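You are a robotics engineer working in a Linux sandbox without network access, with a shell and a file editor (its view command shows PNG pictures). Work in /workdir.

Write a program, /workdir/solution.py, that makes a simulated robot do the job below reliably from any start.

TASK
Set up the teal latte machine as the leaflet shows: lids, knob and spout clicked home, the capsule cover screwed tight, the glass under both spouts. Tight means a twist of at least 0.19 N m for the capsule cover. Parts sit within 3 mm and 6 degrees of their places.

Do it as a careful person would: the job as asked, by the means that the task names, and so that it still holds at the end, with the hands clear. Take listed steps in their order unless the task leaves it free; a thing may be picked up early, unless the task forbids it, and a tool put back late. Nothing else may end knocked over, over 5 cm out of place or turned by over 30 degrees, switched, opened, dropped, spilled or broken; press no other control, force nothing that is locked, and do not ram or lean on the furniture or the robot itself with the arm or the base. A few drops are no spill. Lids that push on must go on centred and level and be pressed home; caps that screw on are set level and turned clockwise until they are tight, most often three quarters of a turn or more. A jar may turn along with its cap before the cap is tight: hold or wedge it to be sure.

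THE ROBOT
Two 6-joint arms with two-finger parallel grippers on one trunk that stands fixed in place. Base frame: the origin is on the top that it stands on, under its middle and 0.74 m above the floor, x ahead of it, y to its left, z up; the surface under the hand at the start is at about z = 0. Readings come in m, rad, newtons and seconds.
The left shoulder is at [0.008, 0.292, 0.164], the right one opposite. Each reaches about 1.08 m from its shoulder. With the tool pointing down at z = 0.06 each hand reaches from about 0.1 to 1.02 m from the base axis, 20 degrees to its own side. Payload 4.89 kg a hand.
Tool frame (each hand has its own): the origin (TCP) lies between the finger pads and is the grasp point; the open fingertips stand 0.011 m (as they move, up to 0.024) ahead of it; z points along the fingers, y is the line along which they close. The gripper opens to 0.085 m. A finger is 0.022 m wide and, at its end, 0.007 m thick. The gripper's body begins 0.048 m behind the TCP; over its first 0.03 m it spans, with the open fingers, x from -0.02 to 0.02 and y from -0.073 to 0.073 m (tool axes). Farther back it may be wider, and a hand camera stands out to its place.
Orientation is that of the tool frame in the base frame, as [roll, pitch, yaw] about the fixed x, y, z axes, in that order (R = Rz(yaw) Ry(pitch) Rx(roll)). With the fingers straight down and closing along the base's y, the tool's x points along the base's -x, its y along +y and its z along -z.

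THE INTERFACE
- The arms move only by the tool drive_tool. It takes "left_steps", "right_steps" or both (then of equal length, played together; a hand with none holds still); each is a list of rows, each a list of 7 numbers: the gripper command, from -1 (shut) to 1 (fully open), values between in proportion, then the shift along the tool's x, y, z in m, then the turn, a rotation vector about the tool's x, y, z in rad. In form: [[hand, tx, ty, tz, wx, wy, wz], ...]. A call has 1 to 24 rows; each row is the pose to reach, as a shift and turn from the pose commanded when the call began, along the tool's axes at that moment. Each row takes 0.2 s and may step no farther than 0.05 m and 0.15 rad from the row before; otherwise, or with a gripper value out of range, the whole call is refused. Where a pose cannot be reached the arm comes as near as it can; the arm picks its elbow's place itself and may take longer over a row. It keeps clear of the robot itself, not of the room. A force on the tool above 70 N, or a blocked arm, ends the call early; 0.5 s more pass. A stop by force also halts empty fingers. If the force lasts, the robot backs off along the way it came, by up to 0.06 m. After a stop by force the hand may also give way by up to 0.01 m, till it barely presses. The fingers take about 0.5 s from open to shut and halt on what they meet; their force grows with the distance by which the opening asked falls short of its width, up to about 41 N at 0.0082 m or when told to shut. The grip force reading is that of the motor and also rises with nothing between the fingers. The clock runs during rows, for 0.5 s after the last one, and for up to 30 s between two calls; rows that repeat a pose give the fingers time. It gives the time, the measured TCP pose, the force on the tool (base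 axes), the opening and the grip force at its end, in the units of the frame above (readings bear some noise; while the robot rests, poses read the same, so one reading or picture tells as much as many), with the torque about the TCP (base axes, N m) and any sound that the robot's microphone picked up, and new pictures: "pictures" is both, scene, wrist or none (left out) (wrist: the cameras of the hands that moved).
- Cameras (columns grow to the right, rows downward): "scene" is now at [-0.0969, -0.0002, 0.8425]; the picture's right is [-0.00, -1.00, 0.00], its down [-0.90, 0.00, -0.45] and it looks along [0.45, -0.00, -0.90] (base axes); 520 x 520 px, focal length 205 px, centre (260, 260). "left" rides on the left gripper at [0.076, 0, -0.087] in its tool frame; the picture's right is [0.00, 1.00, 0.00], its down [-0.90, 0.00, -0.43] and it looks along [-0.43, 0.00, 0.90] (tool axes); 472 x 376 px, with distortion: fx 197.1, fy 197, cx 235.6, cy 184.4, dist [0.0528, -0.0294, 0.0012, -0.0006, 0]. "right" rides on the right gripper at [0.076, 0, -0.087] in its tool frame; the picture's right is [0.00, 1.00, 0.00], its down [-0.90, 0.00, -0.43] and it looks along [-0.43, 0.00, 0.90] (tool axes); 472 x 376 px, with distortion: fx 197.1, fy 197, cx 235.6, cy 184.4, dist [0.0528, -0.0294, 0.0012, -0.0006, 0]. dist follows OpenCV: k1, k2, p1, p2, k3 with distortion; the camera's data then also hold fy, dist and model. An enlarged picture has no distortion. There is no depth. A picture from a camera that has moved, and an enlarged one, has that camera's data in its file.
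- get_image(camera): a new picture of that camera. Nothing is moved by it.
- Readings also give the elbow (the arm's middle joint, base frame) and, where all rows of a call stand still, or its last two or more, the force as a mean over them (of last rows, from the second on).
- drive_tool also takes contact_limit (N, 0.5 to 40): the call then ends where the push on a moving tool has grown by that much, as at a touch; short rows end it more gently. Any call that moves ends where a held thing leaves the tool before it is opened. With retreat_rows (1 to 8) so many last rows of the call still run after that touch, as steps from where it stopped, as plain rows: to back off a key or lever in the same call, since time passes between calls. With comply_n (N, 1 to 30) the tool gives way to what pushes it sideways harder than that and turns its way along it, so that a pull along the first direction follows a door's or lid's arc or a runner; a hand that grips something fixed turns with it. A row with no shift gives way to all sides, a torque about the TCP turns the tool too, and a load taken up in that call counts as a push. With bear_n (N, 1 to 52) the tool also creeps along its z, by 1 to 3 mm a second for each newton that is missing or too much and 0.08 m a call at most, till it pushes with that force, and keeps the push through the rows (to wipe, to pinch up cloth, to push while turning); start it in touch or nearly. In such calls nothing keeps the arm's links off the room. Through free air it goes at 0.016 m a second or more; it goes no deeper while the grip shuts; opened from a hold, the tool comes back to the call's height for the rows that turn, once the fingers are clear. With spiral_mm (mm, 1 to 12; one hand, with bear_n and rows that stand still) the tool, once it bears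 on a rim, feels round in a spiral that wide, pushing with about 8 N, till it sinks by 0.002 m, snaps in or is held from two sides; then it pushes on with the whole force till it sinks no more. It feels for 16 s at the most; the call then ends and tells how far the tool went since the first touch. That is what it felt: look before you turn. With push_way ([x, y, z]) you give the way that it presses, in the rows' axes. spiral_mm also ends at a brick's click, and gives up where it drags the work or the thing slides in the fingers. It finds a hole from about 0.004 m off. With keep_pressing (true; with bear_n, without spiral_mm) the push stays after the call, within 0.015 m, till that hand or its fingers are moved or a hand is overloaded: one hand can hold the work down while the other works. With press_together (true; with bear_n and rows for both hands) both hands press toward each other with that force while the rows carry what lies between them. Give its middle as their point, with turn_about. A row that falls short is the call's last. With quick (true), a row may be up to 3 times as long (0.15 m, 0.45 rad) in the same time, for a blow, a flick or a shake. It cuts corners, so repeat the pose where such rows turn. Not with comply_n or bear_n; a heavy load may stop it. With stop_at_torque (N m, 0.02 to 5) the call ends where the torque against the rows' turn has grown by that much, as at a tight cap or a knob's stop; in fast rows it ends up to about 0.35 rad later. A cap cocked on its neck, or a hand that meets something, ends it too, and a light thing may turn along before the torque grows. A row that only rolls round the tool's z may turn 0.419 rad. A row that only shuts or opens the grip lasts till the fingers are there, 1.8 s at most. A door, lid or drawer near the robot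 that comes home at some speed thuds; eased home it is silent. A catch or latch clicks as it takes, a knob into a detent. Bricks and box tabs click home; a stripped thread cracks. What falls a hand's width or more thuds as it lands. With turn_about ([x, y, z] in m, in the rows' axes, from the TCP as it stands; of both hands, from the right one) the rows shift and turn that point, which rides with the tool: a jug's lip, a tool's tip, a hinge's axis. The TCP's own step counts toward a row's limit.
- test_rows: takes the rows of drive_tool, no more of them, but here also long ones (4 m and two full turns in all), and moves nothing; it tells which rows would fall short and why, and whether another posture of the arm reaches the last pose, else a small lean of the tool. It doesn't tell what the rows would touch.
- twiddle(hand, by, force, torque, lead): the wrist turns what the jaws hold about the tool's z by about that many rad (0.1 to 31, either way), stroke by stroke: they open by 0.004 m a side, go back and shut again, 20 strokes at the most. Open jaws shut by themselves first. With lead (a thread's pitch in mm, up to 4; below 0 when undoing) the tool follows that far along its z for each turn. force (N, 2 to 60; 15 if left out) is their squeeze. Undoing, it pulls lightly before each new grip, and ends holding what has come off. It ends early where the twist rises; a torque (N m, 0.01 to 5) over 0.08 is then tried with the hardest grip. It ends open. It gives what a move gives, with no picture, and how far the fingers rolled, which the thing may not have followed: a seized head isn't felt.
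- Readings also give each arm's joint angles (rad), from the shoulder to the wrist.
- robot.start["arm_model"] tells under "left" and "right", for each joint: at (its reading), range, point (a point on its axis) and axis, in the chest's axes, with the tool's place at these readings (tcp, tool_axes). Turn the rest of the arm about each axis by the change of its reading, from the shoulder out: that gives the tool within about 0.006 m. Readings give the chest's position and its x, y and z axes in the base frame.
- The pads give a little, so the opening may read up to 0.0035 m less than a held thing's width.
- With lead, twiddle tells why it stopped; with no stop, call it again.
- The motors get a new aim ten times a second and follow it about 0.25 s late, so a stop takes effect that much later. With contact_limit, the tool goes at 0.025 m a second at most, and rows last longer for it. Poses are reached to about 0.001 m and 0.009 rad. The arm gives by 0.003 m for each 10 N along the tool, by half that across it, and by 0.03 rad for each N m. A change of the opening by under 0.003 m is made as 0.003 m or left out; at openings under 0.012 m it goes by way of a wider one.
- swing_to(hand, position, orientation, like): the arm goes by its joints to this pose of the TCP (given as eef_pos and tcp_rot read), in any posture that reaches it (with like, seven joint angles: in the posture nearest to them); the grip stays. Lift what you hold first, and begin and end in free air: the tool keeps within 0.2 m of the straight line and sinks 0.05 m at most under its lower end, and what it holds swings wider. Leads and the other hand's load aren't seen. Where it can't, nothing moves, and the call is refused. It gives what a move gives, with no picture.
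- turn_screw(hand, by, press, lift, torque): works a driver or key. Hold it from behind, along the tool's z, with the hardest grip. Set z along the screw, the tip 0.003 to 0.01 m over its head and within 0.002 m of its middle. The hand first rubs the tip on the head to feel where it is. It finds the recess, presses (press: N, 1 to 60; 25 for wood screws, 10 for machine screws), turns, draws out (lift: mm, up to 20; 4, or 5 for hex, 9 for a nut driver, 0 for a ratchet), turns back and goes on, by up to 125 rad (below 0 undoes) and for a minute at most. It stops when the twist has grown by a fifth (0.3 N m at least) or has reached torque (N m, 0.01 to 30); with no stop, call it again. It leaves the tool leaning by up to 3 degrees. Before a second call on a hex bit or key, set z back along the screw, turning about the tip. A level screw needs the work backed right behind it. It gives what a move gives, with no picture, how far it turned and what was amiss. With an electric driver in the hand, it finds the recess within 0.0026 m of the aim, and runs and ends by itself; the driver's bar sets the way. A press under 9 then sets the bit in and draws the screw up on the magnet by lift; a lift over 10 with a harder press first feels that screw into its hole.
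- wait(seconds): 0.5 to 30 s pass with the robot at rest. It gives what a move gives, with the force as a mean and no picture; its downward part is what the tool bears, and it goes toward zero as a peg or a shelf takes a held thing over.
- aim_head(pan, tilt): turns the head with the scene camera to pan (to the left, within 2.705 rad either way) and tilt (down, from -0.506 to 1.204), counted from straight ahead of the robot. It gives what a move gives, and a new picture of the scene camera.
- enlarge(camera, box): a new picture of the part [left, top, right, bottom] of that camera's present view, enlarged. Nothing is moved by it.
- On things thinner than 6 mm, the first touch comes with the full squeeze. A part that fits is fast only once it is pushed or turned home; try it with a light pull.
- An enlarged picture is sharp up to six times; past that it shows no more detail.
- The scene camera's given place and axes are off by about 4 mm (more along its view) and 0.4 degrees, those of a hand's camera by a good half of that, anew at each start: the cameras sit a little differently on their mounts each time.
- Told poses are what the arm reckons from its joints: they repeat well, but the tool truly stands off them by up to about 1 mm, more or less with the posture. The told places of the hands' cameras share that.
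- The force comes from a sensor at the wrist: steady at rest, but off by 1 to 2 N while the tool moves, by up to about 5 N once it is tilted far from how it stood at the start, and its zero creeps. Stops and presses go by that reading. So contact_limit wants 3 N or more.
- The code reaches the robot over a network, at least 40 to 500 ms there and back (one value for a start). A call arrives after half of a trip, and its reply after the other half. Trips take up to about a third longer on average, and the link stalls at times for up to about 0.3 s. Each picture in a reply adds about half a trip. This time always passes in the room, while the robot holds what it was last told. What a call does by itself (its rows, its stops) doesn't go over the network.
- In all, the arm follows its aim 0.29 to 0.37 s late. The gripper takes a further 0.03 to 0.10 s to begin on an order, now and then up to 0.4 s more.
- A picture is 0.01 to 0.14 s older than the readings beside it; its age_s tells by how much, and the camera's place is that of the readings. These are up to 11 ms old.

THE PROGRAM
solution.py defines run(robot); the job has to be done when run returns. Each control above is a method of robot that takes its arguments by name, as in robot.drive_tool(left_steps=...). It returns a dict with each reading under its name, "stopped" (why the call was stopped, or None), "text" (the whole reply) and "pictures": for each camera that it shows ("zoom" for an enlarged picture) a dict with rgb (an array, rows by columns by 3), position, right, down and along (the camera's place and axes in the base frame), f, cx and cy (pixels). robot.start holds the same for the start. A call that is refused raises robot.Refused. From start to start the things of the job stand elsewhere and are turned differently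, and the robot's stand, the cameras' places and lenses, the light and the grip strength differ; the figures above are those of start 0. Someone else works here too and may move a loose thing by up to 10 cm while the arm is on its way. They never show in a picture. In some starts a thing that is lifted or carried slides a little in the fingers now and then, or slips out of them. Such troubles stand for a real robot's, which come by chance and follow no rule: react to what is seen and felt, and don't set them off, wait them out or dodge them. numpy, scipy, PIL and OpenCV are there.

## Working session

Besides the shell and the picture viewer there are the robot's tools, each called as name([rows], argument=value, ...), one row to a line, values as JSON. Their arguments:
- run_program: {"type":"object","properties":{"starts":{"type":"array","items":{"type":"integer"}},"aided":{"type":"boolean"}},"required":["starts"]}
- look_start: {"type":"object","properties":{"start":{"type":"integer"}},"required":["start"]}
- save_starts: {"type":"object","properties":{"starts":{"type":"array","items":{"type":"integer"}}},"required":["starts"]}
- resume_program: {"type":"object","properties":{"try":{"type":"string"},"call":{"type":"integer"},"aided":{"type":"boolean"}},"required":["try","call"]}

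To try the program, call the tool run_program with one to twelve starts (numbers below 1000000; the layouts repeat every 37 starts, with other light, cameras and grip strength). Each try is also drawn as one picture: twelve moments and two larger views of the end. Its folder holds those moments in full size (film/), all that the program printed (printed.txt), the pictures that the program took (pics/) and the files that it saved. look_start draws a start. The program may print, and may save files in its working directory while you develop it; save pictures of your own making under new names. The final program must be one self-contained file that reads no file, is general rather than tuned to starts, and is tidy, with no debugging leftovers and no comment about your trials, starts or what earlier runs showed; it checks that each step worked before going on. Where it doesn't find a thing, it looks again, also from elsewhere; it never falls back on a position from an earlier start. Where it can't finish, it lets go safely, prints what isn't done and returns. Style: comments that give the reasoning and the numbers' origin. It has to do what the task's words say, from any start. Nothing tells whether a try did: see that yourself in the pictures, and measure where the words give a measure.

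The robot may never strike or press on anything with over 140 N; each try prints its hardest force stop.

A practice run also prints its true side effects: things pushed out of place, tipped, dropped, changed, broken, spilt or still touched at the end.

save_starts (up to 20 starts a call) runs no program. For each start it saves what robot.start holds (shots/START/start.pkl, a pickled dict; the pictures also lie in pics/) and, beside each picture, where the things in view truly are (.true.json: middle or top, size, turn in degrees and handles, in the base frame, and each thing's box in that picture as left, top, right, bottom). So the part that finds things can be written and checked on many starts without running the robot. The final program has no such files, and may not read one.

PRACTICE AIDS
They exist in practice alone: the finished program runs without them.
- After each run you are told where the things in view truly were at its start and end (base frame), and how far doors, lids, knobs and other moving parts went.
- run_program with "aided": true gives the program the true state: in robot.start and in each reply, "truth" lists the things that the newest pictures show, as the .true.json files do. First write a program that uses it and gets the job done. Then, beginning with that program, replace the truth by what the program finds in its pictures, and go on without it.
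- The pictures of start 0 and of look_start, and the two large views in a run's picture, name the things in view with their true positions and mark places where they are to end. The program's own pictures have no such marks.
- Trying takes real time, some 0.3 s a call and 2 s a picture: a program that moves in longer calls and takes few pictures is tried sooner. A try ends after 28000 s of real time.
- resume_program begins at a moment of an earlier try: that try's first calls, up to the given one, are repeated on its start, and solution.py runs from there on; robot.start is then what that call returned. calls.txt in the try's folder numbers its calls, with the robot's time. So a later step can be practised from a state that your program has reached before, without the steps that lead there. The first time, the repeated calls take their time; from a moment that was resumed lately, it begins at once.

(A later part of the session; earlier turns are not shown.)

```bash
cd /workdir && cat src/a_geom.py src/b_shape.py src/c_kit.py
```

```text
import copy
import functools
import itertools
import math
import re
from collections import Counter, namedtuple
from dataclasses import dataclass

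import cv2
import numpy as np
from scipy.spatial.transform import Rotation

MM = 1e-3
DEG = math.pi / 180
UP = np.array([0., 0., 1.])
# Turns a shift in mm and a rotation vector in degrees into m and rad.
MM_DEG = np.repeat([MM, DEG], 3)


# ------------------------------------------------------------------ poses
# A pose is a 4 x 4 matrix; lengths are in m, angles in rad.

def shift(x=0., y=0., z=0.):
    T = np.eye(4)
    T[:3, 3] = x, y, z
    return T


def turn(x=0., y=0., z=0.):
    """The pose that turns by this rotation vector."""
    T = np.eye(4)
    T[:3, :3] = cv2.Rodrigues(np.array([x, y, z], float))[0]
    return T


def nudge(v):
    """Shift v[:3] and rotation vector v[3:] as one pose."""
    return shift(*v[:3]) @ turn(*v[3:6])


def standing(x, y, yaw, z=0.):
    return shift(x, y, z) @ turn(z=yaw)


def inv(T):
    U = np.eye(4)
    U[:3, :3] = T[:3, :3].T
    U[:3, 3] = -T[:3, :3].T @ T[:3, 3]
    return U


def apply(T, points):
    return np.asarray(points, float) @ T[:3, :3].T + T[:3, 3]


def raised(T, height):
    return shift(z=height) @ T


def between(A, B, share):
    """The pose this far along the straight way from A to B."""
    step = inv(A) @ B
    return A @ shift(*step[:3, 3] * share) @ turn(*rotvec(step) * share)


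def rotvec(T):
    return Rotation.from_matrix(T[:3, :3]).as_rotvec()


def yaw_of(T):
    return math.atan2(T[1, 0], T[0, 0])


def lean_of(T):
    """Angle between a pose's z and the vertical."""
    return math.acos(min(1., max(-1., T[2, 2])))


def wrap(angle, period=2 * math.pi):
    return (angle + period / 2) % period - period / 2


def norm(v):
    return float(np.linalg.norm(v))


def unit(v):
    return v / np.maximum(np.linalg.norm(v, axis=-1, keepdims=True), 1e-12)


# ----------------------------------------------------------------- shapes

def rounded(a, b, r, facets):
    """Corners, anticlockwise, of a rectangle of half sizes a, b with corner radius r."""
    r = max(r, 1e-4)
    steps = np.linspace(0, 1, facets + 1) if facets else np.array([.5])
    out = []
    for quarter, (sx, sy) in enumerate(((1, 1), (-1, 1), (-1, -1), (1, -1))):
        t = (quarter + steps) * math.pi / 2
        out.append(np.c_[sx * (a - r) + r * np.cos(t), sy * (b - r) + r * np.sin(t)])
    return np.vstack(out)


class Shape:
    """The edges of a thing as a camera sees them, the convex solids that hide edges, and the
    rounded blocks that the arms keep clear of.

    Sizes are given in mm. Each edge sample has a point, a tangent and the normals of
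    the two faces that meet there. A crease shows if either face is turned to the
    camera; any other edge only where it is the outline. 'tone' tells, where it is
    known, whether the left of the tangent (seen from above) is the lighter side. Last come
    the sample's weight and the length of the straight stretch that it lies on.
    """
    SPACING = 2.5

    def __init__(self, clear=False):
        self.clear = clear
        self.samples = np.zeros((0, 16))
        self.solids, self.blocks = [], []

    def _edges(self, starts, ends, normals_a, normals_b, crease, at, tone=0):
        rows = []
        for p, q, a, b, sharp in zip(starts, ends, normals_a, normals_b, crease):
            length = norm(q - p)
            if length < .2:
                continue
            count = max(1, round(length / self.SPACING))
            turned = at[:3, :3] @ np.c_[(q - p) / length, a, b]
            for k in range(count):
                point = apply(at, (p + (q - p) * (k + .5) / count) * MM)
                rows.append([*point, *turned.T.ravel(), sharp, tone, min(1., length / self.SPACING), length * MM])
        if rows:
            self.samples = np.vstack([self.samples, rows])

    def body(self, a, b, r, levels, at=(0, 0), frame=None, edges='creases', hides=True):
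        """A convex body: a rounded rectangle, drawn in by an inset at each level (z, inset).

        edges is 'creases', 'outline' (for a body whose corners are rounded off) or None.
        """
        at = (np.eye(4) if frame is None else frame) @ shift(at[0] * MM, at[1] * MM)
        low, high = levels[0][0], levels[-1][0]
        self.blocks.append((at @ shift(z=(low + high) / 2 * MM), np.array([a, b, (high - low) / 2, r]) * MM))
        facets = 10 if r == a == b else 3 if r else 0
        rings = [np.c_[rounded(a - d, b - d, r - d, facets), np.full(4 * facets + 4, z)]
                 for z, d in levels]
        if r == a == b:
            rings = [np.delete(ring, np.s_[facets::facets + 1], 0) for ring in rings]
        side = unit(np.roll(rings[0], -1, 0) - rings[0])
        up = np.tile(UP, (len(side), 1))
        faces = [-up] + [unit(np.cross(side, hi - lo)) for lo, hi in zip(rings, rings[1:])] + [up]
        planes = np.vstack([np.c_[n, -(n * ring).sum(1) * MM] for n, ring in zip(faces[1:-1], rings)]
                           + [[0, 0, -1, low * MM], [0, 0, 1, -high * MM]])
        if hides and not self.clear:
            middle, size = self.blocks[-1]
            self.solids.append((planes @ inv(at), middle[:3, 3], norm(size[:3])))
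        if not edges:
            return self
        limit = math.cos(50 * DEG) if edges == 'creases' else -1
        for ring, below, above in zip(rings, faces, faces[1:]):
            self._edges(ring, np.roll(ring, -1, 0), below, above, (below * above).sum(1) < limit, at)
        for lo, hi, face in zip(rings, rings[1:], faces[1:]):
            before = np.roll(face, 1, 0)
            self._edges(lo, hi, before, face, (before * face).sum(1) < limit, at)
        return self

    def box(self, a, b, z0, z1, at=(0, 0), **more):
        return self.body(a, b, 0, [(z0, 0), (z1, 0)], at, **more)

    def drum(self, r, levels, at=(0, 0), **more):
        return self.body(r, r, r, levels, at, **more)

    def hollow(self, a, b, floor, top, wall):
        """Give a body that hides nothing by itself a floor and four walls that do. a, b: half its inner sizes."""
        blocks = list(self.blocks)
        self.box(a, b, 0, floor, edges=None)
        for side in (-1, 1):
            self.box(wall / 2, b + wall / 2, floor, top, (side * (a + wall / 2), 0), edges=None)
            self.box(a, wall / 2, floor, top, (0, side * (b + wall / 2)), edges=None)
        self.blocks = blocks
        return self

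    def mark(self, a, b, r, z, at=(0, 0), tone=0, face=1):
        """A closed line on a face that looks up (or, with face -1, down).

        Its tone is +1 if it is lighter inside, -1 if darker.
        """
        ring = rounded(a, b, r, 10 if r == a == b else 3 if r else 0)[::face]
        return self.line(np.vstack([ring, ring[:1]]) + at, z, tone, face)

    def ring(self, r, z, at=(0, 0), tone=0, face=1):
        return self.mark(r, r, r, z, at, tone, face)

    def line(self, corners, z, tone=0, face=1):
        points = np.c_[corners, np.full(len(corners), z)].astype(float)
        normals = np.tile(face * UP, (len(points) - 1, 1))
        self._edges(points[:-1], points[1:], normals, normals, np.ones(len(normals)), np.eye(4), tone)
        return self

    def shown(self, eye):
        """Which samples show from this point of the shape's own frame."""
        s = self.samples
        sight = eye - s[:, :3]
        a, b = (s[:, 6:9] * sight).sum(1) > 0, (s[:, 9:12] * sight).sum(1) > 0
        mask = np.where(s[:, 12] > 0, a | b | self.clear, a != b)
        mask[mask] = ~self.hides(s[mask, :3], eye, -.3 * MM)
        return mask

    def hides(self, points, eye, grow):
        """Which points lie behind the solids, when these are grown by so much."""
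        hidden = np.zeros(len(points), bool)
        rays = unit(points - eye)
        for planes, middle, radius in self.solids:
            offset = middle - eye
            near = ~hidden & (offset @ offset - (rays @ offset) ** 2 < (radius + 2 * MM) ** 2)
            if not near.any():
                continue
            start = points[near] @ planes[:, :3].T + (planes[:, 3] - grow)
            end = planes[:, :3] @ eye + planes[:, 3] - grow
            with np.errstate(divide='ignore', invalid='ignore'):
                t = start / (start - end)
            enter = np.where(start > 0, np.where(end < 0, t, 2.), 0.).max(1)
            leave = np.where((end > 0) & (start <= 0), t, 1.).min(1)
            hidden[near] = enter < leave
        return hidden

    def rod(self, r, start, end, **more):
        """A round rod between two points."""
        way = np.subtract(end, start, dtype=float)
        axis = unit(np.cross(UP, way)) * math.acos(way[2] / norm(way))
        frame = shift(*np.multiply(start, MM)) @ turn(*axis)
        return self.drum(r, [(0, 0), (norm(way), 0)], frame=frame, **more)

    def heights(self, pose):
        """The lowest and the highest z of the blocks, with the shape at this pose."""
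        ends = []
        for frame, size in self.blocks:
            up = pose[2] @ frame
            half = np.abs(up[:3]) @ (size[:3] - (size[3], size[3], 0)) + size[3] * norm(up[:2])
            ends += [up[3] - half, up[3] + half]
        return min(ends), max(ends)

    def hull(self):
        """At most 80 points, spread evenly over the edges."""
        points = self.samples[:, :3]
        chosen, gaps = [], np.full(len(points), np.inf)
        while len(chosen) < 80 and gaps.max() > 3 * MM:
            chosen.append(points[gaps.argmax()])
            gaps = np.minimum(gaps, np.linalg.norm(points - chosen[-1], axis=1))
        return np.array(chosen)



# ------------------------------------------------------------- the gripper
# Sizes in mm and tool axes, measured in pictures that one hand took of the other.

def fingertip(width):
    """How far the fingertips stand ahead of the TCP: they swing on links of 57 mm."""
    return .0245 - .0572 + math.sqrt(.0572 ** 2 - (width / 2 - .005) ** 2)


def finger_joints(width):
    """Half the opening, the fingertip's z, and the (y, z) of the joints of a finger's links."""
    half, tip = width / 2 / MM, fingertip(width) / MM
    knuckle = np.array([57, -64]) + np.array([7, -25]) * width / .085
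    return half, tip, np.array([(13, -80), (half + 8, tip - 43), (half + 26, tip - 51), knuckle, (35, -90)])


@functools.lru_cache
def hand_shape(width):
    """What the hand hides from the cameras."""
    half, tip, joints = finger_joints(width)
    shape = Shape().body(18, 34, 12, [(-100, 0), (-50, 4)], edges=None).drum(38, [(-200, 0), (-100, 0)], edges=None)
    for side in (-1, 1):
        shape.box(10.5, 3.3, tip - 38, tip - 1, (0, side * (half + 4)), edges=None)
        shape.box(8, 3, tip - 40, tip - 6, (0, side * (half + 10)), edges=None)
        for (a, b), depth in zip(zip(joints, joints[1:]), (18, 13, 13, 13)):
            y, z = b - a
            frame = shift(0, side * a[0] * MM, a[1] * MM) @ turn(x=math.atan2(-side * y, z))
            shape.box(depth, 6, -3, math.hypot(y, z) + 3, frame=frame, edges=None)
    return shape


@functools.lru_cache
def hand_balls(width):
    """Balls (x, y, z, radius in m) that fill the hand: those of the fingers, and the rest."""
    half, tip, joints = finger_joints(width)
    fingers = [(x, half + 3.5, tip - z, 3.5) for x in (-7.5, 0, 7.5) for z in (3.5, 11, 21, 33)]
    fingers += [(x, half + 8, tip - z, 5) for x in (-3, 3) for z in (11, 21, 33)]
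    body = [(x, *(a + (b - a) * share), 8) for (a, b), depth in zip(zip(joints, joints[1:]), (12, 7, 7, 7))
            for x in (-depth, depth) for share in (.5, 1)]
    body += [(0, 9, -64, 17), (0, 25, -84, 19)]
    fingers, body = (np.vstack([side, np.multiply(side, (1, -1, 1, 1))]) for side in (fingers, body))
    body = np.vstack([body, [(0, 0, -z, 40) for z in (115, 140, 170, 200)],
                      [(-42, 0, -95, 18), (-42, 0, -112, 18), (82, 0, -99, 21), (54, 0, -108, 12)]])
    return fingers * MM, body * MM


@dataclass(eq=False)
class Grip:
    """The tool's pose in a part's frame, the part's width there, the tilt in degrees, and how little it is liked."""
    tool: np.ndarray
    width: float
    tilt: float
    cost: float


def tool_at(point, yaw, tilt, width):
    """The tool with its fingertips' middle at this point.

    With yaw and tilt 0 the fingers point down and close along y, with the camera towards -x;
    a tilt leans the hand towards its camera's side.
    """
    return shift(*point) @ turn(z=yaw) @ turn(y=math.pi - tilt) @ shift(z=-fingertip(width))


def grips(width, low, yaws=(0,), tilts=(0, 15, -15, 30, -30, 45, -45), ahead=(0,), best_tilt=0, cost=0):
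    """Ways to hold a part where it is this wide, with no fingertip lower than 'low' (mm).

    Yaws and tilts are in degrees; 'ahead' moves the fingertips along the pads' width.
    """
    out = []
    for yaw, tilt, step in itertools.product(yaws, tilts, ahead):
        # The lower corner of a tilted pad, which is 22 mm wide, sets the height.
        point = apply(turn(z=yaw * DEG), [step * MM, 0, (low + 11 * abs(math.sin(tilt * DEG))) * MM])
        out.append(Grip(tool_at(point, yaw * DEG, tilt * DEG, width * MM), width * MM, abs(tilt),
                        cost + abs(tilt - best_tilt) / 15))
    return out


def slanted(width, height, yaws=(0,), tilts=(45, 60, 90, 120, 135, 180), up=0):
    """Ways to hold a fallen part, with the fingertips at this height of its axis (mm), tilted to either side.

    Going from one slant to the opposite one, the hand turns the part by a quarter. 'up' moves the pads
    along their width, away from the bench. Pads that stand square reach 4 mm past the axis.
    """
    return [Grip(tool_at((0, 0, height * MM), yaw * DEG, tilt * DEG, width * MM)
                 @ shift(up * MM * np.sign(tilt), 0, 4 * MM * (tilt % 90 == 0)),
                 width * MM, abs(tilt), abs(abs(tilt) % 90 - 45) / 30)
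            for yaw in yaws for tilt in {*tilts, *np.negative(tilts)} - {-180}]


def endwise(width, middle, past, tilts=(0,), slope=0):
    """Ways to hold a fallen part with the fingers closing along its axis, at this point (x, z) and so far past it (mm).

    They serve to take it away from what it has rolled against. 'slope' (degrees) lays the pads along a slanting rod.
    """
    frame = shift(middle[0] * MM, 0, middle[1] * MM) @ turn(y=-slope * DEG)
    return [Grip(frame @ turn(x=side * 90 * DEG) @ grip.tool, grip.width, 90, grip.cost)
            for side in (1, -1) for grip in grips(width, -past, (0, 180), tilts, cost=2)]


# ----------------------------------------------------- the machine's parts
# All sizes (mm) were measured in the hand cameras' pictures. A thing's frame stands under
# its middle; the machine's x runs to its right and its y to its back.

class Thing:
    """period: the turn after which it looks the same (0: round). colours: what it looks like.

    rests: how it stands on the bench, with a span of headings. falls: the same for how it may lie after a fall.
    """

    def __init__(self, name, shape, period=2 * math.pi, colours=()):
        self.name, self.shape, self.period, self.colours = name, shape, period, colours
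        self.height = shape.samples[:, 2].max(initial=0)
        self.radius = np.hypot(*shape.samples[:, :2].T).max(initial=0)
        self.rests, self.falls = [(np.eye(4), (0, period))], []


class Part(Thing):
    """A thing that has a seat on a host.

    depth: how far (mm) it sinks between first entering the seat and being home. catch: the last
    stretch of that, which takes a push or a thread.
    """

    def __init__(self, name, shape, period, colours, grips, host, seat, depth, catch=0, round_=False):
        super().__init__(name, shape, period, colours)
        self.grips, self.host = grips, host
        self.seat, self.depth, self.catch = shift(*np.multiply(seat, MM)), depth * MM, catch * MM
        # The turns that make no difference to a grip or to the seat.
        self.turns = [turn(z=a) for a in np.arange(0, 6.28, 15 * DEG if round_ or not period else period)]
        self.fallen_grips = []

    def may_fall(self, attitudes, fallen_grips):
        """Note how it may come to lie, as (roll, pitch, spin about its own axis) in degrees, and how it is held then."""
        self.fallen_grips = fallen_grips
        for roll, pitch, spin in np.multiply(attitudes, DEG):
            pose = turn(roll, pitch) @ turn(z=spin)
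            points = apply(pose, self.shape.samples[:, :3])
            middle = (points.min(0) + points.max(0)) / 2
            rest = shift(-middle[0], -middle[1], -points[:, 2].min()) @ pose
            self.falls.append((rest, (0, self.period if lean_of(pose) > 179 * DEG else 2 * math.pi)))


def machine_shape():
    shape = Shape()
    for half, middle in ((58.5, -84.5), (55.5, 87.5)):
        shape.box(half, 85, 3, 28, (middle, 0), hides=False)
    shape.box(29, 47, 3, 28, (3, 38), edges=None, hides=False).line([(-26, -9), (32, -9)], 28)
    shape.box(143, 85, 0, 4, edges=None)
    shape.mark(38.7, 28.2, 0, 28, (95, -45)).mark(43.7, 28.2, 0, 28, (-91, 20)).ring(8, 13, (-91, 20), 1)
    shape.body(41.5, 41.5, 5, [(28, 0), (172, 0), (174, .8), (175, 2.5)], (3, 38), edges='outline')
    shape.body(34, 21, 3, [(138, 0), (172, 0), (173.5, .6), (174.5, 2)], (3, -23.5), edges='outline')
    shape.drum(7, [(127, 3), (138, 0)], (3, -35), edges=None)
    shape.drum(22.5, [(175, 0), (183, 0)], (3, 25.2), edges=None, hides=False)
    shape.ring(22.5, 183, (3, 25.2), 1).ring(20.5, 183, (3, 25.2), -1)
    for i, j in itertools.product(range(-2, 3), repeat=2):
        shape.mark(1.3, 1.3, 0, 175, (3 + 4.7 * i, 25.2 + 4.7 * j), -1)
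    return shape


def grid_shape():
    shape = Shape()
    for slot in range(6):
        shape.mark(19.3, 2, 0, 14, (0, (slot - 2.5) * 9.5)).mark(19.3, 2, 0, 0, (0, (slot - 2.5) * 9.5), face=-1)
    # Each slot fits the next one too, so the slots must not outvote the outline.
    shape.samples[:, 14] *= np.where(np.abs(shape.samples[:, 3]) > .5, .2, 1)
    return shape.box(28, 37, 6, 14).box(24.5, 33.5, 0, 5.5, edges='outline')


def vessel_shape(half, height):
    """A clear box with walls of 2.5 mm, whose rim is lighter than its surroundings."""
    shape = Shape(clear=True).body(half, 27, 4, [(0, 0), (height, 0)], edges='outline')
    return shape.mark(half, 27, 4, height, tone=1).mark(half - 2.5, 24.5, 2, height, tone=-1)


def frothing_lid_shape():
    shape = Shape().box(38, 27.5, 6, 30).box(34.3, 23.6, 0, 6, edges='outline')
    for hole in ((-26, -13), (14, 4)):
        shape.ring(8.3, 30, hole, -1).ring(6, 30, hole, 1).ring(4.8, 30, hole, -1)
    return shape


MACHINE = Thing('machine', machine_shape(), colours=('teal',))
TRAY = Part('drip tray',
            Shape().body(28, 37, 4, [(0, 2), (2, 0), (23.3, 0), (24, .7)], edges='outline', hides=False)
            .hollow(25.6, 34.6, 6, 24, 2).mark(26, 35, 2, 24).mark(23.5, 32.5, 0, 6.4, tone=1),
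            math.pi, ('grey',),
            grips(56, 6, (90,), (12, 20, 28, 0), (-30,), 12) + grips(56, 6, (90,), (-24, -32), (30,), -24, 1.5)
            + grips(56, 6, (90,), cost=2) + grips(74, 6, cost=2),
            MACHINE, (3, -45, 8), 20)
GRID = Part('drip grid', grid_shape(), math.pi, ('grey', 'cream'),
            grips(56, 7, (90,), (12, 18, 26, 34), (-24, -14), 18) + grips(56, 7, (90,), (-34, -42), (24, 14), -34, 1.5)
            + grips(56, 7, (90,), (0,), cost=2) + grips(74, 7, cost=2),
            TRAY, (0, 0, 18), 6)
TANK = Part('water tank', vessel_shape(42.5, 140), math.pi, ('clear',),
            grips(54, 108), MACHINE, (-91, 20, 13), 15)
TANK_LID = Part('tank lid',
                Shape().body(43, 27.5, 2, [(6, 1), (7, 0), (11, 0), (12, 1)], edges='outline')
                .body(21.5, 6, 2.5, [(12, 0), (24.5, 0), (26, 1.5)], edges='outline')
                .box(39.3, 23.7, 0, 6, edges='outline'),
                math.pi, ('grey',), grips(12, 13.5) + grips(43, 13.5, (90,), cost=1.5), TANK, (0, 0, 134), 6, catch=2)
CAPSULE = Part('capsule',
               Shape().drum(18.3, [(0, 0), (1, 0)], edges='outline')
               .drum(14.7, [(1, 0), (23, 2.6), (26, 4.2)], edges='outline').ring(10.5, 26),
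               0, ('purple',), grips(26.5, 10), MACHINE, (3, 25.2, 175), 8)
COVER = Part('capsule cover',
             Shape().drum(27.5, [(0, 0), (32, 0), (34, 2.1)], edges='outline').ring(25.4, 34)
             .body(21.2, 5, 2, [(34, 0), (45, 0), (46, 1)], edges='outline'),
             math.pi, ('grey',), grips(55, 12, tilts=(0, 20, -20)), MACHINE, (3, 25.2, 175), 8, catch=3.3,
             round_=True)
CONTAINER = Part('milk container', vessel_shape(37.5, 95), math.pi, ('clear',),
                 grips(54, 63) + grips(75, 63, (90,), cost=2), MACHINE, (95, -45, 13), 15)
FROTHING_LID = Part('frothing lid', frothing_lid_shape(), 2 * math.pi, ('cream',),
                    grips(55, 9, (0, 180)) + grips(76, 9, (90, 270), cost=2), CONTAINER, (0, 0, 89), 6, catch=2)
TUBE = Part('suction tube',
            Shape().drum(4.3, [(0, 0), (111, 0)], edges='outline').drum(8.05, [(111, 0), (125, 0)]).ring(2, 125, tone=-1),
            0, ('grey', 'cream'), grips(16, 112.5), FROTHING_LID, (14, 4, -81), 111)
KNOB = Part('froth knob',
            Shape().drum(14, [(0, 0), (20, 0), (22, 2)], edges='outline').ring(12, 22).ring(9, 0, face=-1),
            0, ('brown',), grips(28, 4), TUBE, (0, 0, 111), 14, catch=2)
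SPOUT = Part('milk spout',
             Shape().drum(4.3, [(0, 0), (12, 0)], edges='outline')
             .drum(7.9, [(12, 0), (28.2, 0), (30, 1.8)], edges='outline').ring(6.1, 30)
             .rod(4, (0, 0, 20.5), (-46, 0, 17), edges='outline').rod(4, (-46, 0, 17), (-53, 0, 4), edges='outline'),
             2 * math.pi, ('grey',), grips(16, 14.5, (0, 180)), FROTHING_LID, (-26, -13, 18), 12, catch=2)
GLASS = Part('glass',
             Shape(clear=True).drum(27.75, [(0, 5.4), (76.3, 0)], edges='outline')
             .ring(27.75, 76.3, tone=1).ring(24.7, 76.3, tone=-1).ring(19.8, 6.5, tone=1),
             0, ('clear',), grips(52.5, 42, (0,), (-70, -60, -52, -45, -38, 45, 55, 0), best_tilt=-60),
             GRID, (0, -1, 14), 0)
# The leaflet's order.
PARTS = [TRAY, GRID, TANK, TANK_LID, CAPSULE, COVER, CONTAINER, FROTHING_LID, TUBE, KNOB, SPOUT, GLASS]

# The attitudes follow from the shapes. The grid and the tank lid don't stay on their edges: let go
# at 75 degrees, they tip over onto their feet.
FLAT_SIDES = [(90, 0, 0), (0, 90, 0), (180, 0, 0)]
TRAY.may_fall(FLAT_SIDES, slanted(56, 12, (90,)) + slanted(74, 12))
GRID.may_fall([(75, 0, 0), (180, 0, 0)], slanted(56, 4.5, (90,), (135,)) + slanted(56, 3, (90,), (120,))
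              + slanted(56, 9, (90,), (180,)) + slanted(74, 9, tilts=(180,)))
TANK.may_fall(FLAT_SIDES, slanted(54, 115, tilts=(45, 90)) + slanted(54, 25, tilts=(135, 180)))
TANK_LID.may_fall([(75, 0, 0), (0, 75, 0), (147, 0, 0)], slanted(55, 9, tilts=(120, 135, 180))
                  + slanted(78.6, -3, (90,), (130,)) + slanted(78.6, 1, (90,), (180,)))
CAPSULE.may_fall([(0, 105.7, 0), (0, 180, 0)],
                 slanted(26.5, 15, tilts=(45, 60, 75)) + slanted(36.6, 9, tilts=(135, 150, 180)))
COVER.may_fall([(0, 90, spin) for spin in (0, 45, 90, 135)] + [(0, 150, 90), (0, 180, 0)],
               slanted(55, 18) + endwise(46, (0, 23), 3))
CONTAINER.may_fall(FLAT_SIDES, slanted(54, 70, tilts=(45, 90)) + slanted(75, 70, (90,), (45, 90))
                   + slanted(54, 25, tilts=(135, 180)))
FROTHING_LID.may_fall(FLAT_SIDES + [(-90, 0, 0), (0, -90, 0)], slanted(55, 18, (0, 180)) + slanted(76, 18, (90, 270)))
TUBE.may_fall([(0, 88.1, 0)], slanted(16, 118.4, tilts=(60,), up=-2) + slanted(16, 117, tilts=(90,))
              + [grip for height in (30, 60, 90) for grip in slanted(8.6, height, tilts=(90,))])
KNOB.may_fall([(0, 90, 0), (0, 180, 0)], slanted(28, 11) + endwise(22, (0, 11), 3))
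# On its side, the spout is taken by its arm, and a level hand sets it upright. From its head it is
# brought onto its side by way of a stand with the arm up, from which it rolls over.
SPOUT.may_fall([(90, 0, 4.3), (-90, 0, -4.3), (0, 98, 0), (0, 192, 0)],
               slanted(15.8, 21, tilts=(45, 140, 180)) + endwise(30, (0, 15), 5, (0, 25, -25))
               + endwise(8, (-31, 18.1), 4.3, (0, 12, -12), 4.3))
GLASS.may_fall([(0, 86, 0), (0, 180, 0)], slanted(52.5, 50, tilts=(45, 90)) + slanted(48, 24, tilts=(135, 180))
               + endwise(76, (0, 38), 3))

# The tube and the spout are stuck in a wooden block, at these places; the spout sags in its hole.
BLOCK = Thing('drying block', Shape().box(40, 20, 0, 36, (22.5, 0)).box(22.5, 20, 0, 26, (-40, 0)), colours=('brown',))
IN_BLOCK = {TUBE: shift(.0465, 0, .006), SPOUT: shift(-.0023, 0, .024) @ turn(y=-3 * DEG)}
TUBE.rests = SPOUT.rests = []

# The leaflet (A3) leans back by 28 degrees on a riser. Its stand also tells where the
# bench's walls and the pendant lamp are, and from where on the bench belongs to the neighbouring job.
LEAFLET = Thing('leaflet', Shape().box(210, 1, 0, 301, frame=shift(0, -.0925, .1) @ turn(x=-28.3 * DEG))
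                .box(220, 103, 0, 100, (0, -3), edges=None), colours=('grey', 'cream'))
LEAFLET.rests = [(np.eye(4), (-120 * DEG, -60 * DEG))]
ROOM = Thing('room', Shape().box(100, 900, 0, 1500, (-710, 0), edges=None).box(1500, 100, 0, 1500, (0, 195), edges=None)
             .box(300, 60, 0, 75, (740, -200), edges=None).box(300, 120, 0, 380, (880, 0), edges=None)
             .box(200, 400, 0, 200, (990, -300), edges=None)
             .drum(320, [(725, 0), (1400, 0)], (285, -630), edges=None, hides=False))

# In the base frame: the bench's top, and the mast of the scene camera.
BENCH = Thing('bench', Shape().box(2000, 2000, -100, 0, edges=None, hides=False))
MAST = Thing('mast', Shape().drum(58, [(0, 0), (42, 0)], edges=None).box(98, 31, 0, 118, (-15, 0), edges=None)
             .rod(38, (-8, 0, 100), (-100, 0, 500), edges=None)
             .rod(45, (-100, 0, 500), (-130, 0, 900), edges=None, hides=False))
```

```bash
cd /workdir && cat src/d_view.py src/e_find.py
```

```text
# ----------------------------------------------------- pictures and fitting

# What an edge counts that is out of sight: about as much as one that meets something by chance.
UNSEEN = .25
CHANCE = np.random.default_rng(0)


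class View:
    """An enlarged picture, which has no distortion, with its camera.

    'told' is the camera's pose as the robot reckons it; 'mount' (shared by all views of
    that camera) holds the correction for how it really sits. What may hide an edge is listed in
    'places' (the things, as far as they are known), in 'screens' (the hands, as shape and
    pose) and in 'balls' (the arms, as x, y, z and radius).
    """

    def __init__(self, picture, told, mount, places, screens, balls):
        self.rgb, self.size = picture['rgb'], np.array(picture['rgb'].shape[1::-1])
        self.f, self.centre = picture['f'], np.array([picture['cx'], picture['cy']]) - .5
        self.told, self.mount, self.places, self.screens, self.balls = told, mount, places, screens, balls
        self._slopes = {}

    @property
    def pose(self):
        return self.told @ nudge(self.mount)

    def shrunk(self, factor):
        cx, cy = (self.centre + .5) * factor
        rgb = cv2.resize(self.rgb, None, fx=factor, fy=factor, interpolation=cv2.INTER_AREA)
        return View(dict(rgb=rgb, f=self.f * factor, cx=cx, cy=cy),
                    self.told, self.mount, self.places, self.screens, self.balls)

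    def pixels(self, in_camera):
        return in_camera[..., :2] / np.maximum(in_camera[..., 2:], 1e-3) * self.f + self.centre

    def project(self, points):
        return self.pixels(apply(inv(self.pose), points))

    def inside(self, pixels, border=3):
        return ((pixels > border) & (pixels < self.size - 1 - border)).all(-1)

    def tints(self, blur, black):
        """Log brightness, log(red / green) and log(blue / green): alike in light and in shade.

        'black' is added first, to keep the grain of dark places down.
        """
        light = cv2.GaussianBlur(np.log(self.rgb.astype(np.float32) + black), (0, 0), blur)
        return np.dstack([light.mean(2), light[..., ::2] - light[..., 1:2]])

    def slopes(self, blur):
        """The tints' gradients at this blur, along x and then along y, each in units of its own grain."""
        if blur not in self._slopes:
            image = self.tints(blur, 25)
            gx, gy = cv2.Sobel(image, -1, 1, 0), cv2.Sobel(image, -1, 0, 1)
            grain = np.percentile(np.hypot(gx[::3, ::3], gy[::3, ::3]), 35, axis=(0, 1))
            grain = np.float32(math.sqrt(3) * np.maximum(grain, np.array([.012, .004, .004]) / blur))
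            self._slopes[blur] = np.dstack([gx / grain, gy / grain])
        return self._slopes[blur]

    def crests(self):
        """For each of eight directions, how firm an edge across it lies within a pixel or two."""
        gx, gy = np.dsplit(self.slopes(1.2), 2)
        xx, xy, yy = (gx * gx).sum(2), (gx * gy).sum(2), (gy * gy).sum(2)
        out = np.zeros((8, *xx.shape), np.float32)
        for k in range(8):
            c, s = math.cos(k * math.pi / 8), math.sin(k * math.pi / 8)
            strength = np.sqrt(np.maximum(3 * (c * c * xx + 2 * c * s * xy + s * s * yy) - 2 * (xx + yy), 0))
            crest = firmness(strength) * (strength > .92 * cv2.dilate(strength, None))
            out[k] = cv2.blur(cv2.dilate(crest, None), (3, 3))
        out[:, [0, -1]] = out[:, :, [0, -1]] = UNSEEN
        return out

    def roughly_met(self, in_camera, normals, weight):
        """The share of these edge samples that lie on a crest, for each row of their points in the camera's frame."""
        column, row = np.clip(np.rint(self.pixels(np.float32(in_camera))), 0, self.size - 1).astype(int).T
        direction = np.rint(np.arctan2(normals[:, 1], normals[:, 0]) * 8 / math.pi).astype(int) % 8
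        return weight @ self.crests[direction[:, None], row, column] / weight.sum()

    def response(self, pixels, normals, tone, blur, averaged):
        """How strong an edge across these normals is at these pixels (rows by columns).

        Some edges are averaged over five places along them, which halves the grain.
        """
        steps = [averaged * normals[..., ::-1] * (k, -k) for k in (-6, -3, 0, 3, 6)]
        g = sum(cv2.remap(self.slopes(blur), (pixels + step).astype(np.float32), None, cv2.INTER_LINEAR)
                for step in steps) * np.where(averaged, .4, .2)
        nx, ny = normals[..., :1], normals[..., 1:]
        across = g[..., :3] * nx + g[..., 3:] * ny
        along = g[..., 3:] * nx - g[..., :3] * ny
        strength = np.sqrt(np.maximum((across ** 2 - 2 * along ** 2).sum(-1), 0))
        return np.where(tone * across.sum(-1) < 0, 0, strength)

    def hidden(self, in_camera, own=None):
        """Which of these points of the camera's frame lie behind something other than their own shape."""
        pose = self.pose
        middles, rays = apply(inv(pose), self.balls[:, :3]), unit(in_camera)
        along = rays @ middles.T
        hidden = ((along > 0) & (along < np.linalg.norm(in_camera, axis=1)[:, None])
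                  & ((middles ** 2).sum(1) - along ** 2 < self.balls[:, 3] ** 2)).any(1)
        for screen, place in self.screens + [(thing.shape, place) for thing, place in self.places.items()]:
            if screen.solids and screen.solids is not getattr(own, 'solids', None) and not hidden.all():
                there = inv(place) @ pose
                hidden[~hidden] = screen.hides(apply(there, in_camera[~hidden]), there[:3, 3], 1.2 * MM)
        return hidden

    def facing(self, shape, seen):
        """The samples of a shape that face the camera; their points in its frame, normals in the picture, weights.

        'seen' is the shape's pose in the camera's frame.
        """
        s = shape.samples[shape.shown(inv(seen)[:3, 3])]
        points = apply(seen, s[:, :3])
        step = self.pixels(apply(seen, s[:, :3] + 1e-4 * s[:, 3:6])) - self.pixels(points)
        # An edge that runs towards the camera is foreshortened, and counts for less.
        share = np.minimum(np.linalg.norm(step, axis=1) * np.abs(points[:, 2]) / self.f / 1e-4, 1)
        # So do marks on a face that is seen at a grazing angle, since they crowd together.
        squarely = np.abs((unit(points) @ seen[:3, :3] * s[:, 6:9]).sum(1))
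        share *= np.where((s[:, 6:9] == s[:, 9:12]).all(1), np.minimum(squarely / .3, 1), 1)
        keep = share > .25
        return s[keep], points[keep], unit(step[keep])[:, ::-1] * (1, -1), (share * s[:, 14])[keep]

    def edges(self, shape, seen):
        """Those of the facing samples that show in the picture; their pixels, normals, depths and weights."""
        s, points, normals, weight = self.facing(shape, seen)
        pixels = self.pixels(points)
        keep = self.inside(pixels) & (points[:, 2] > .03)
        keep[keep] = ~self.hidden(points[keep], shape)
        return s[keep], pixels[keep], normals[keep], points[keep, 2], weight[keep]


def firmness(strength):
    """0 for grain, towards 1 for any true edge: strong edges must not outvote faint ones."""
    return strength ** 2 / (strength ** 2 + 9)


def match(view, shape, seen, reach):
    """Pair each edge sample with the likeliest edge of the picture within reach (m) of it."""
    s, pixels, normals, depth, weight = view.edges(shape, seen)
    if len(s) < 4:
        return None
    scale = view.f / np.median(depth)
    span = max(2.5, reach * scale)
    offsets = np.linspace(-span, span, 2 * min(30, int(2 * span)) + 1)
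    probe = pixels[:, None] + normals[:, None] * offsets[:, None]
    # The edges of clear things are always faint. Others are averaged where they run straight for 24 pixels.
    averaged = shape.clear | (s[:, 15] * scale > 24)
    strength = view.response(probe, normals[:, None], s[:, 13:14], 1.2 if span < 12 else 2., averaged[:, None, None])
    left, middle, right = strength[:, :-2], strength[:, 1:-1], strength[:, 2:]
    merit = ((middle >= left) & (middle > right)) * firmness(middle) * middle ** .25
    merit = merit * np.exp(-(offsets[1:-1] / span) ** 2 * 1.5)
    row, best = np.arange(len(s)), merit.argmax(1)
    a, b, c = left[row, best], middle[row, best], right[row, best]
    peak = np.clip((a - c) / np.minimum(2 * (a - 2 * b + c), -1e-6), -.5, .5)
    offset = offsets[best + 1] + peak * (offsets[1] - offsets[0])
    return dict(points=s[:, :3], normals=normals, found=pixels + normals * offset[:, None],
                metres=depth / view.f, full=weight, weight=weight * firmness(b) * (merit[row, best] > 0))


def fit(terms, spread, reaches, start=0.):
    """Move the parameters from their start till the shapes' edges lie on those of the pictures.

    terms: (view, shape, function from the parameters to the shape's pose in the camera's frame).
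    spread: how large each parameter is expected to be. reaches: the shrinking search width, in mm.
    Gives the parameters and the share of the edges that were met.
    """
    x = np.zeros(len(spread)) + start
    for reach in reaches:
        pairs = [(view, seen, match(view, shape, seen(x), reach * MM)) for view, shape, seen in terms]
        pairs = [pair for pair in pairs if pair[2]]
        if not pairs:
            return x, 0.

        def gaps(x):
            return np.concatenate([((view.pixels(apply(seen(x), m['points'])) - m['found'])
                                    * m['normals']).sum(1) * m['metres'] for view, seen, m in pairs])

        weight, full, metres = (np.concatenate([m[key] for _, _, m in pairs])
                                for key in ('weight', 'full', 'metres'))
        gap = gaps(x)
        slope = np.array([(gaps(x + step) - gap) / 1e-3 for step in np.diag(spread * 1e-3)]).T
        # Neighbouring samples err together, hence the generous 0.6 mm for each.
        noise = np.maximum(.6 * MM, metres)
        here, change = x / spread, np.zeros(len(x))
        for _ in range(6):
            width = np.maximum(reach * .3 * MM, .6 * metres)
            w = weight / (1 + ((gap + slope @ change) / width) ** 2) ** 2 / noise ** 2
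            normal = slope.T @ (slope * w[:, None]) + np.eye(len(x))
            change = -np.linalg.solve(normal, slope.T @ (w * gap) + here)
        x = x + change * spread
    met = np.exp(-(gaps(x) / np.maximum(.7 * MM, 1.3 * metres)) ** 2)
    return x, float((weight * met).sum() / full.sum())


def refit(view, shape, pose, spread, reaches=(5, 3, 2, 1.2, .8, .8), about=None):
    """A shape's pose by this view, and the share of its edges that it shows there.

    The spread counts in the shape's own frame, or in the frame 'about'.
    """
    about = pose if about is None else about
    seen, rest = inv(view.pose) @ about, inv(about) @ pose
    x, met = fit([(view, shape, lambda x: seen @ nudge(x) @ rest)], spread, reaches)
    return about @ nudge(x) @ rest, met


def visible(view, shape, pose):
    """The share of a shape's edges, of those that face the camera, that nothing hides or cuts off."""
    seen = inv(view.pose) @ pose
    return len(view.edges(shape, seen)[0]) / max(1, len(view.facing(shape, seen)[0]))


def hunt(view, shape, pose, spread, about):
    """The few shifts and turns, of thousands within this spread, that bring most of a shape's edges together."""
    s, _, normals, depth, weight = view.edges(shape, inv(view.pose) @ pose)
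    if len(s) < 8:
        return []
    some = np.s_[::1 + len(s) // 100]
    points, seen = apply(inv(about) @ pose, s[some, :3]), inv(view.pose) @ about
    best = np.zeros((1, 6))
    # Each round scatters less widely round the best of the last, and looks at a finer picture (pixels to the mm).
    for scatter, fineness, kept in ((1, .7, 24), (.3, 1, 14), (.12, 1.6, 6)):
        coarse = view.shrunk(min(1., fineness / MM * np.median(depth) / view.f))
        tries = np.vstack([best, *(best[:, None] + CHANCE.normal(0, scatter, (len(best), 4000 // len(best), 6)))])
        steps = tries * spread
        moved = points @ Rotation.from_rotvec(-steps[:, 3:]).as_matrix() + steps[:, None, :3]
        merits = coarse.roughly_met(apply(seen, moved), normals[some], weight[some]) - .003 * (tries ** 2).sum(1)
        chosen = []
        for _ in range(kept):
            chosen.append(merits.argmax())
            merits[((moved[:, ::5] - moved[chosen[-1], ::5]) ** 2).sum(2).mean(1) < (2 * MM) ** 2] = -1
        best = tries[chosen]
    return best * spread


def seek(view, shape, pose, spreads, about, doubt=.04):
    """A shape's pose by a sharp view, and the share of its edges met.

    It is expected within the first spread of this pose, but may lie anywhere within the second. A plain fit
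    would then settle on a neighbouring edge, such as the grid's next slot or a shadow's rim. A far pose
    has to beat the near one by the share 'doubt'.
    """
    def shown(there):
        return view.edges(shape, inv(view.pose) @ there)[4].sum() + 1

    def worth(found, met):
        """Nothing is gained by hiding edges, and of two fits that are alike the nearer is the likelier."""
        stray = np.linalg.norm(apply(found, shape.hull) - apply(pose, shape.hull), axis=1).mean()
        return UNSEEN + (met - UNSEEN) * min(1., shown(found) / shown(pose)) - 5 * stray

    near, far = spreads
    plain = refit(view, shape, pose, near, (2.5, 1.5, 1, .8, .8), about)
    rivals = [refit(view, shape, there @ inv(about) @ pose, np.maximum(near, far / 3), (1.5, 1, .8, .8), there)
              for there in (about @ nudge(x) for x in hunt(view, shape, pose, far, about))]
    return max([plain] + rivals, key=lambda result: worth(*result) + doubt * (result is plain))


# ---------------------------------------------------------- finding things

# The job's share of the bench, in cells of 1 cm.
CELLS = np.array([(x, y, 0) for x in np.arange(-.03, .7, .01) for y in np.arange(-.54, .63, .01)])
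# Hues as log(red / green) and log(blue / green), less those of the bench's top in the same
# picture. That takes out the light and the camera's colour cast.
HUES = [('bench', 0, 0), ('clear', .03, .06), ('grey', .15, .12), ('cream', .19, .02), ('teal', -.3, .15),
        ('teal', -.1, .16), ('brown', .36, -.23), ('brown', .58, -.45), ('purple', .6, .85)]
# A shape that lies right has 0.6 to 0.9 of its edges met, one that lies wrong less than half.
SEEN = .5
# The merit of a right guess is 0.5 to 0.8; a wrong one gets near that only on another thing, which that then claims.
FOUND = .45
# How far a first guess may be off: shift (m) and turn (rad) in level axes, the camera's own errors included.
GUESSED = np.array([5, 5, 1.5, .3, .3, 4]) * MM_DEG
# The same, as a rule and at the worst, by a camera whose mount is known: on the bench, and stuck in a hole or a seat.
ON_BENCH = np.array([[4, 4, .7, .15, .15, 3], [6, 6, .3, 0, 0, 5]]) * MM_DEG
STUCK = np.array([[3, 3, .7, 1.5, 1.5, 3], [3, 3, .7, 2.5, 2.5, 5]]) * MM_DEG
# Just let go in its seat. Between the pads, with y from one to the other; a round head may also roll there.
LET_GO = np.array([[2, 2, 1.5, 1.5, 1.5, 2], [4, 4, 3, 4, 4, 4]]) * MM_DEG
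IN_HAND = np.array([[.4, .6, .5, .4, .3, .5], [4, .6, 5, .6, 5, .6]]) * MM_DEG
BY_ITS_HEAD = np.array([[.4, .6, .5, .4, .3, .5], [4, .6, 5, 2, 3, 4]]) * MM_DEG
# Closing in on a seat: the whole machine, and then the host with its play.
AS_A_WHOLE, WITH_PLAY = np.array([[1.5, 1.5, .7, .15, .15, .7], [1, 1, .4, .1, .1, .7]]) * MM_DEG


def without(places, *things):
    return {thing: pose for thing, pose in places.items() if thing not in things}


def at(image, pixels):
    return image[np.rint(pixels[:, 1]).astype(int), np.rint(pixels[:, 0]).astype(int)]


class Search:
    """One view, made ready for trying a thing at many places: its hues, and its edges where nothing known shows."""

    def __init__(self, view):
        # The tolerances below, which count in pixels, suit at most 0.9 of them to the millimetre.
        sight = np.r_[(view.size / 2 - view.centre) / view.f, 1]
        scale = view.f * max(-sight @ view.pose[2, :3], .3) / view.pose[2, 3]
        self.view = view = view.shrunk(min(1., 900 / scale))
        self.cells = CELLS[clearance(CELLS + 3 * MM * UP, without(view.places, BENCH)) > 8 * MM]
        self.open = self.unexplained()
        hues = view.tints(1.2, 8)[..., 1:]
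        bare = at(hues, self.showing(0)[1])
        bare = bare[::1 + len(bare) // 400]
        # The bench's top has one hue all over, so that is the commonest.
        alike = np.linalg.norm(bare[:, None] - bare, axis=2) < .03
        bench = np.median(bare[alike[alike.sum(1).argmax()]], 0) if len(bare) else 0
        self.hue = self.open * np.argmin([((hues - bench - np.float32(hue[1:])) ** 2).sum(2) for hue in HUES], 0)
        view.crests[:, ~self.open] = UNSEEN

    def unexplained(self):
        """The pixels that show neither the robot nor a thing that is known."""
        view = self.view
        columns, rows = view.size // 4
        grid = (np.dstack(np.meshgrid(range(columns), range(rows))).reshape(-1, 2) + .5) * view.size / (columns, rows)
        rays = np.c_[(grid - view.centre) / view.f, np.ones(len(grid))]
        depths = view.pose[2, 3] / np.maximum(-rays @ view.pose[2, :3], .2)
        free = np.uint8(~view.hidden(rays * depths[:, None])).reshape(rows, columns)
        free = cv2.resize(free, tuple(view.size), interpolation=cv2.INTER_NEAREST) > 0
        free[[0, -1]] = free[:, [0, -1]] = False
        return free

    def showing(self, height):
        """The points at this height over the free cells that show in the view, with their pixels and depths."""
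        points = self.cells + height * UP
        in_camera = apply(inv(self.view.pose), points)
        pixels = self.view.pixels(in_camera)
        keep = self.view.inside(pixels) & (in_camera[:, 2] > .05)
        keep[keep] = at(self.open, pixels[keep])
        return points[keep], pixels[keep], in_camera[keep, 2]

    def blobs(self, thing, height, radius, fill):
        """The points at this height where a patch of about the thing's size has its colours, the likeliest first.

        A thin thing fills only so much of the patch.
        """
        points, pixels, depths = self.showing(height)
        sums = cv2.integral(np.uint8(np.isin(self.hue, [k for k, hue in enumerate(HUES) if hue[0] in thing.colours])))

        def share(reach):
            half = np.maximum(reach * self.view.f / depths, 1.5)[:, None]
            low, high = (np.clip(np.rint(pixels + side * half), 0, self.view.size) for side in (-1, 1))
            a, b, c, d = (at(sums, np.c_[x[:, 0], y[:, 1]]) for x in (low, high) for y in (low, high))
            return (a - b - c + d) / (high - low).prod(1)

        # A wall has the colour all round, a part only in the middle.
        merits = share(.45 * radius) + share(.8 * radius) - 1.5 * share(2 * radius)
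        for _ in range(6):
            if merits.max(initial=0) < .3 * fill:
                return
            best = points[merits.argmax()]
            yield best
            merits[np.linalg.norm(points - best, axis=1) < max(.8 * radius, .025)] = 0

    def guesses(self, thing, rest, yaws, spot=None):
        """(share of its edges that are roughly met, pose) for a thing that rests in this way, the best first.

        It is tried round this spot, or else wherever its colours show.
        """
        hull = apply(rest, thing.shape.hull)
        middle = (hull.min(0) + hull.max(0)) / 2
        radius = np.hypot(*(hull - middle)[:, :2].T).max()
        fill = min(1., .8 * cv2.contourArea(cv2.convexHull(np.float32(hull[:, :2] / radius))))
        step, reach = max(2.5 * MM, radius / 40), max(.02, .5 * radius)
        steps = np.arange(-reach, reach + MM, step)
        camera, out = inv(self.view.pose), []
        offsets = np.array([(x, y, 0) for x in steps for y in steps])
        for blob in self.blobs(thing, middle[2], radius, fill) if spot is None else [spot]:
            best = 0, None
            for yaw in np.arange(yaws[0], yaws[1] + 1e-3, min(2.2 * step / radius, 20 * DEG)):
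                pose = standing(*blob[:2], yaw) @ shift(-middle[0], -middle[1]) @ rest
                _, points, normals, weight = self.view.facing(thing.shape, camera @ pose)
                some = np.s_[::1 + len(points) // 80]
                met = self.view.roughly_met(points[some] + offsets[:, None] @ camera[:3, :3].T, normals[some], weight[some])
                best = max(best, (met.max(), shift(*offsets[met.argmax()]) @ pose), key=lambda guess: guess[0])
            out.append(best)
        return sorted(out, key=lambda guess: -guess[0])


def middle_of(thing, pose):
    """A level frame in the middle of a thing."""
    return shift(*apply(pose, thing.shape.hull).mean(0))


def kept_level(thing, pose, found):
    """The pose, slid and turned over what it stands on as far as it was found to be."""
    before, after = middle_of(thing, pose), middle_of(thing, found)
    return standing(*after[:2, 3], yaw_of(found @ inv(pose)), before[2, 3]) @ inv(before) @ pose


def judge(views, thing, pose):
    """A thing's pose by the best of these views, the share of its edges that they meet, and how much they show.

    The last is 1 for each sharp view of the whole thing.
    """
    shares = np.array([visible(view, thing.shape, pose) for view in views])
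    # A view is sharp with 0.8 pixels to the millimetre, or with 40 across the thing.
    scales = np.array([view.f / norm(view.pose[:3, 3] - pose[:3, 3]) for view in views])
    weights = shares ** 2 * np.minimum(1, scales * max(1 / 800, thing.radius / 60))
    best = [k for k in np.argsort(-weights)[:3] if shares[k] > .4]
    if not best:
        return pose, 0., 0.
    reaches = max(7, 60 * thing.radius), 5, 3, 2, 1.2
    fits = [refit(views[k], thing.shape, pose, GUESSED, reaches, middle_of(thing, pose)) for k in best]
    met = np.average([met for _, met in fits], weights=weights[best])
    return kept_level(thing, pose, fits[0][0]), met, weights[best].sum()


def merit(met, shown):
    """The share of a thing's edges that are met, drawn towards chance where little of it shows."""
    return (met * shown + UNSEEN * .2) / (shown + .2)


def candidates(rests, views):
    """(merit, thing, pose) for all that looks like a thing in one of its rests, the best first."""
    guesses, judged = [], []
    for search in map(Search, views):
        for thing, rest, yaws in rests:
            guesses += [(rough, thing, pose) for rough, pose in search.guesses(thing, rest, yaws)[:3] if rough > .3]
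    for _, thing, pose in sorted(guesses, key=lambda guess: -guess[0]):
        if not any(other is thing and alike(thing, pose, found) for _, other, found in judged):
            found, met, shown = judge(views, thing, pose)
            judged.append((merit(met, shown), thing, found))
    return sorted(judged, key=lambda candidate: -candidate[0])


def locate(view, thing, pose):
    """A thing's pose by a sharp view, from a guess up to 12 mm off, and the share of its edges met."""
    if not on_bench(thing, pose):
        return seek(view, thing.shape, pose, STUCK, middle_of(thing, pose))
    found, met = seek(view, thing.shape, pose, ON_BENCH, middle_of(thing, pose))
    return kept_level(thing, pose, found), met


def identify(view, rests, hunch):
    """(merit, thing, pose) for the thing, in one of its rests, that best explains a sharp view of a hunch's place."""
    def fitted(guesses):
        fits = [(thing, *locate(view, thing, pose)) for thing, pose in guesses]
        return [(merit(met, visible(view, thing.shape, pose) ** 2), thing, pose, met)
                for thing, pose, met in fits if vacant(thing, pose, view.places)]

    def evidence(rival):
        """The edges that are met beyond what a wrong attitude meets. Most things that fall stay upright."""
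        _, thing, pose, met = rival
        return view.edges(thing.shape, inv(view.pose) @ pose)[4].sum() * (met - .35) * (1 if fallen(pose) else 1.15)

    search, spot = Search(view), middle_of(*hunch)[:3, 3]
    guesses = sorted(((rough, thing, pose) for thing, rest, yaws in rests
                      for rough, pose in search.guesses(thing, rest, yaws, spot)), key=lambda guess: -guess[0])
    rivals = fitted([hunch] + [guess[1:] for guess in guesses[:5]])
    _, best, *_ = max(rivals, key=lambda rival: rival[0], default=(0, None))
    # The share of edges that are met would favour an attitude that shows nothing but an outline.
    rivals += fitted([(thing, pose) for _, thing, pose in guesses[5:] if thing is best])
    return max((rival for rival in rivals if rival[1] is best), key=evidence, default=(0, *hunch))[:3]


def alike(thing, a, b):
    step = inv(a) @ b
    return norm(step[:3, 3]) < 5 * MM and lean_of(step) < .2 and abs(wrap(yaw_of(step), thing.period or 1e-9)) < .1


def on_bench(thing, pose):
    return thing.shape.heights(pose)[0] < 3.5 * MM


def fallen(pose):
    return lean_of(pose) > 45 * DEG


def vacant(thing, pose, places):
    """Whether none of these things stands on the bench where this one would."""
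    points = np.vstack([thing.shape.hull, [frame[:3, 3] for frame, _ in thing.shape.blocks]])
    others = {other: there for other, there in without(places, BENCH, ROOM).items() if on_bench(other, there)}
    return not on_bench(thing, pose) or clearance(apply(pose, points), others).min() > -3 * MM
```

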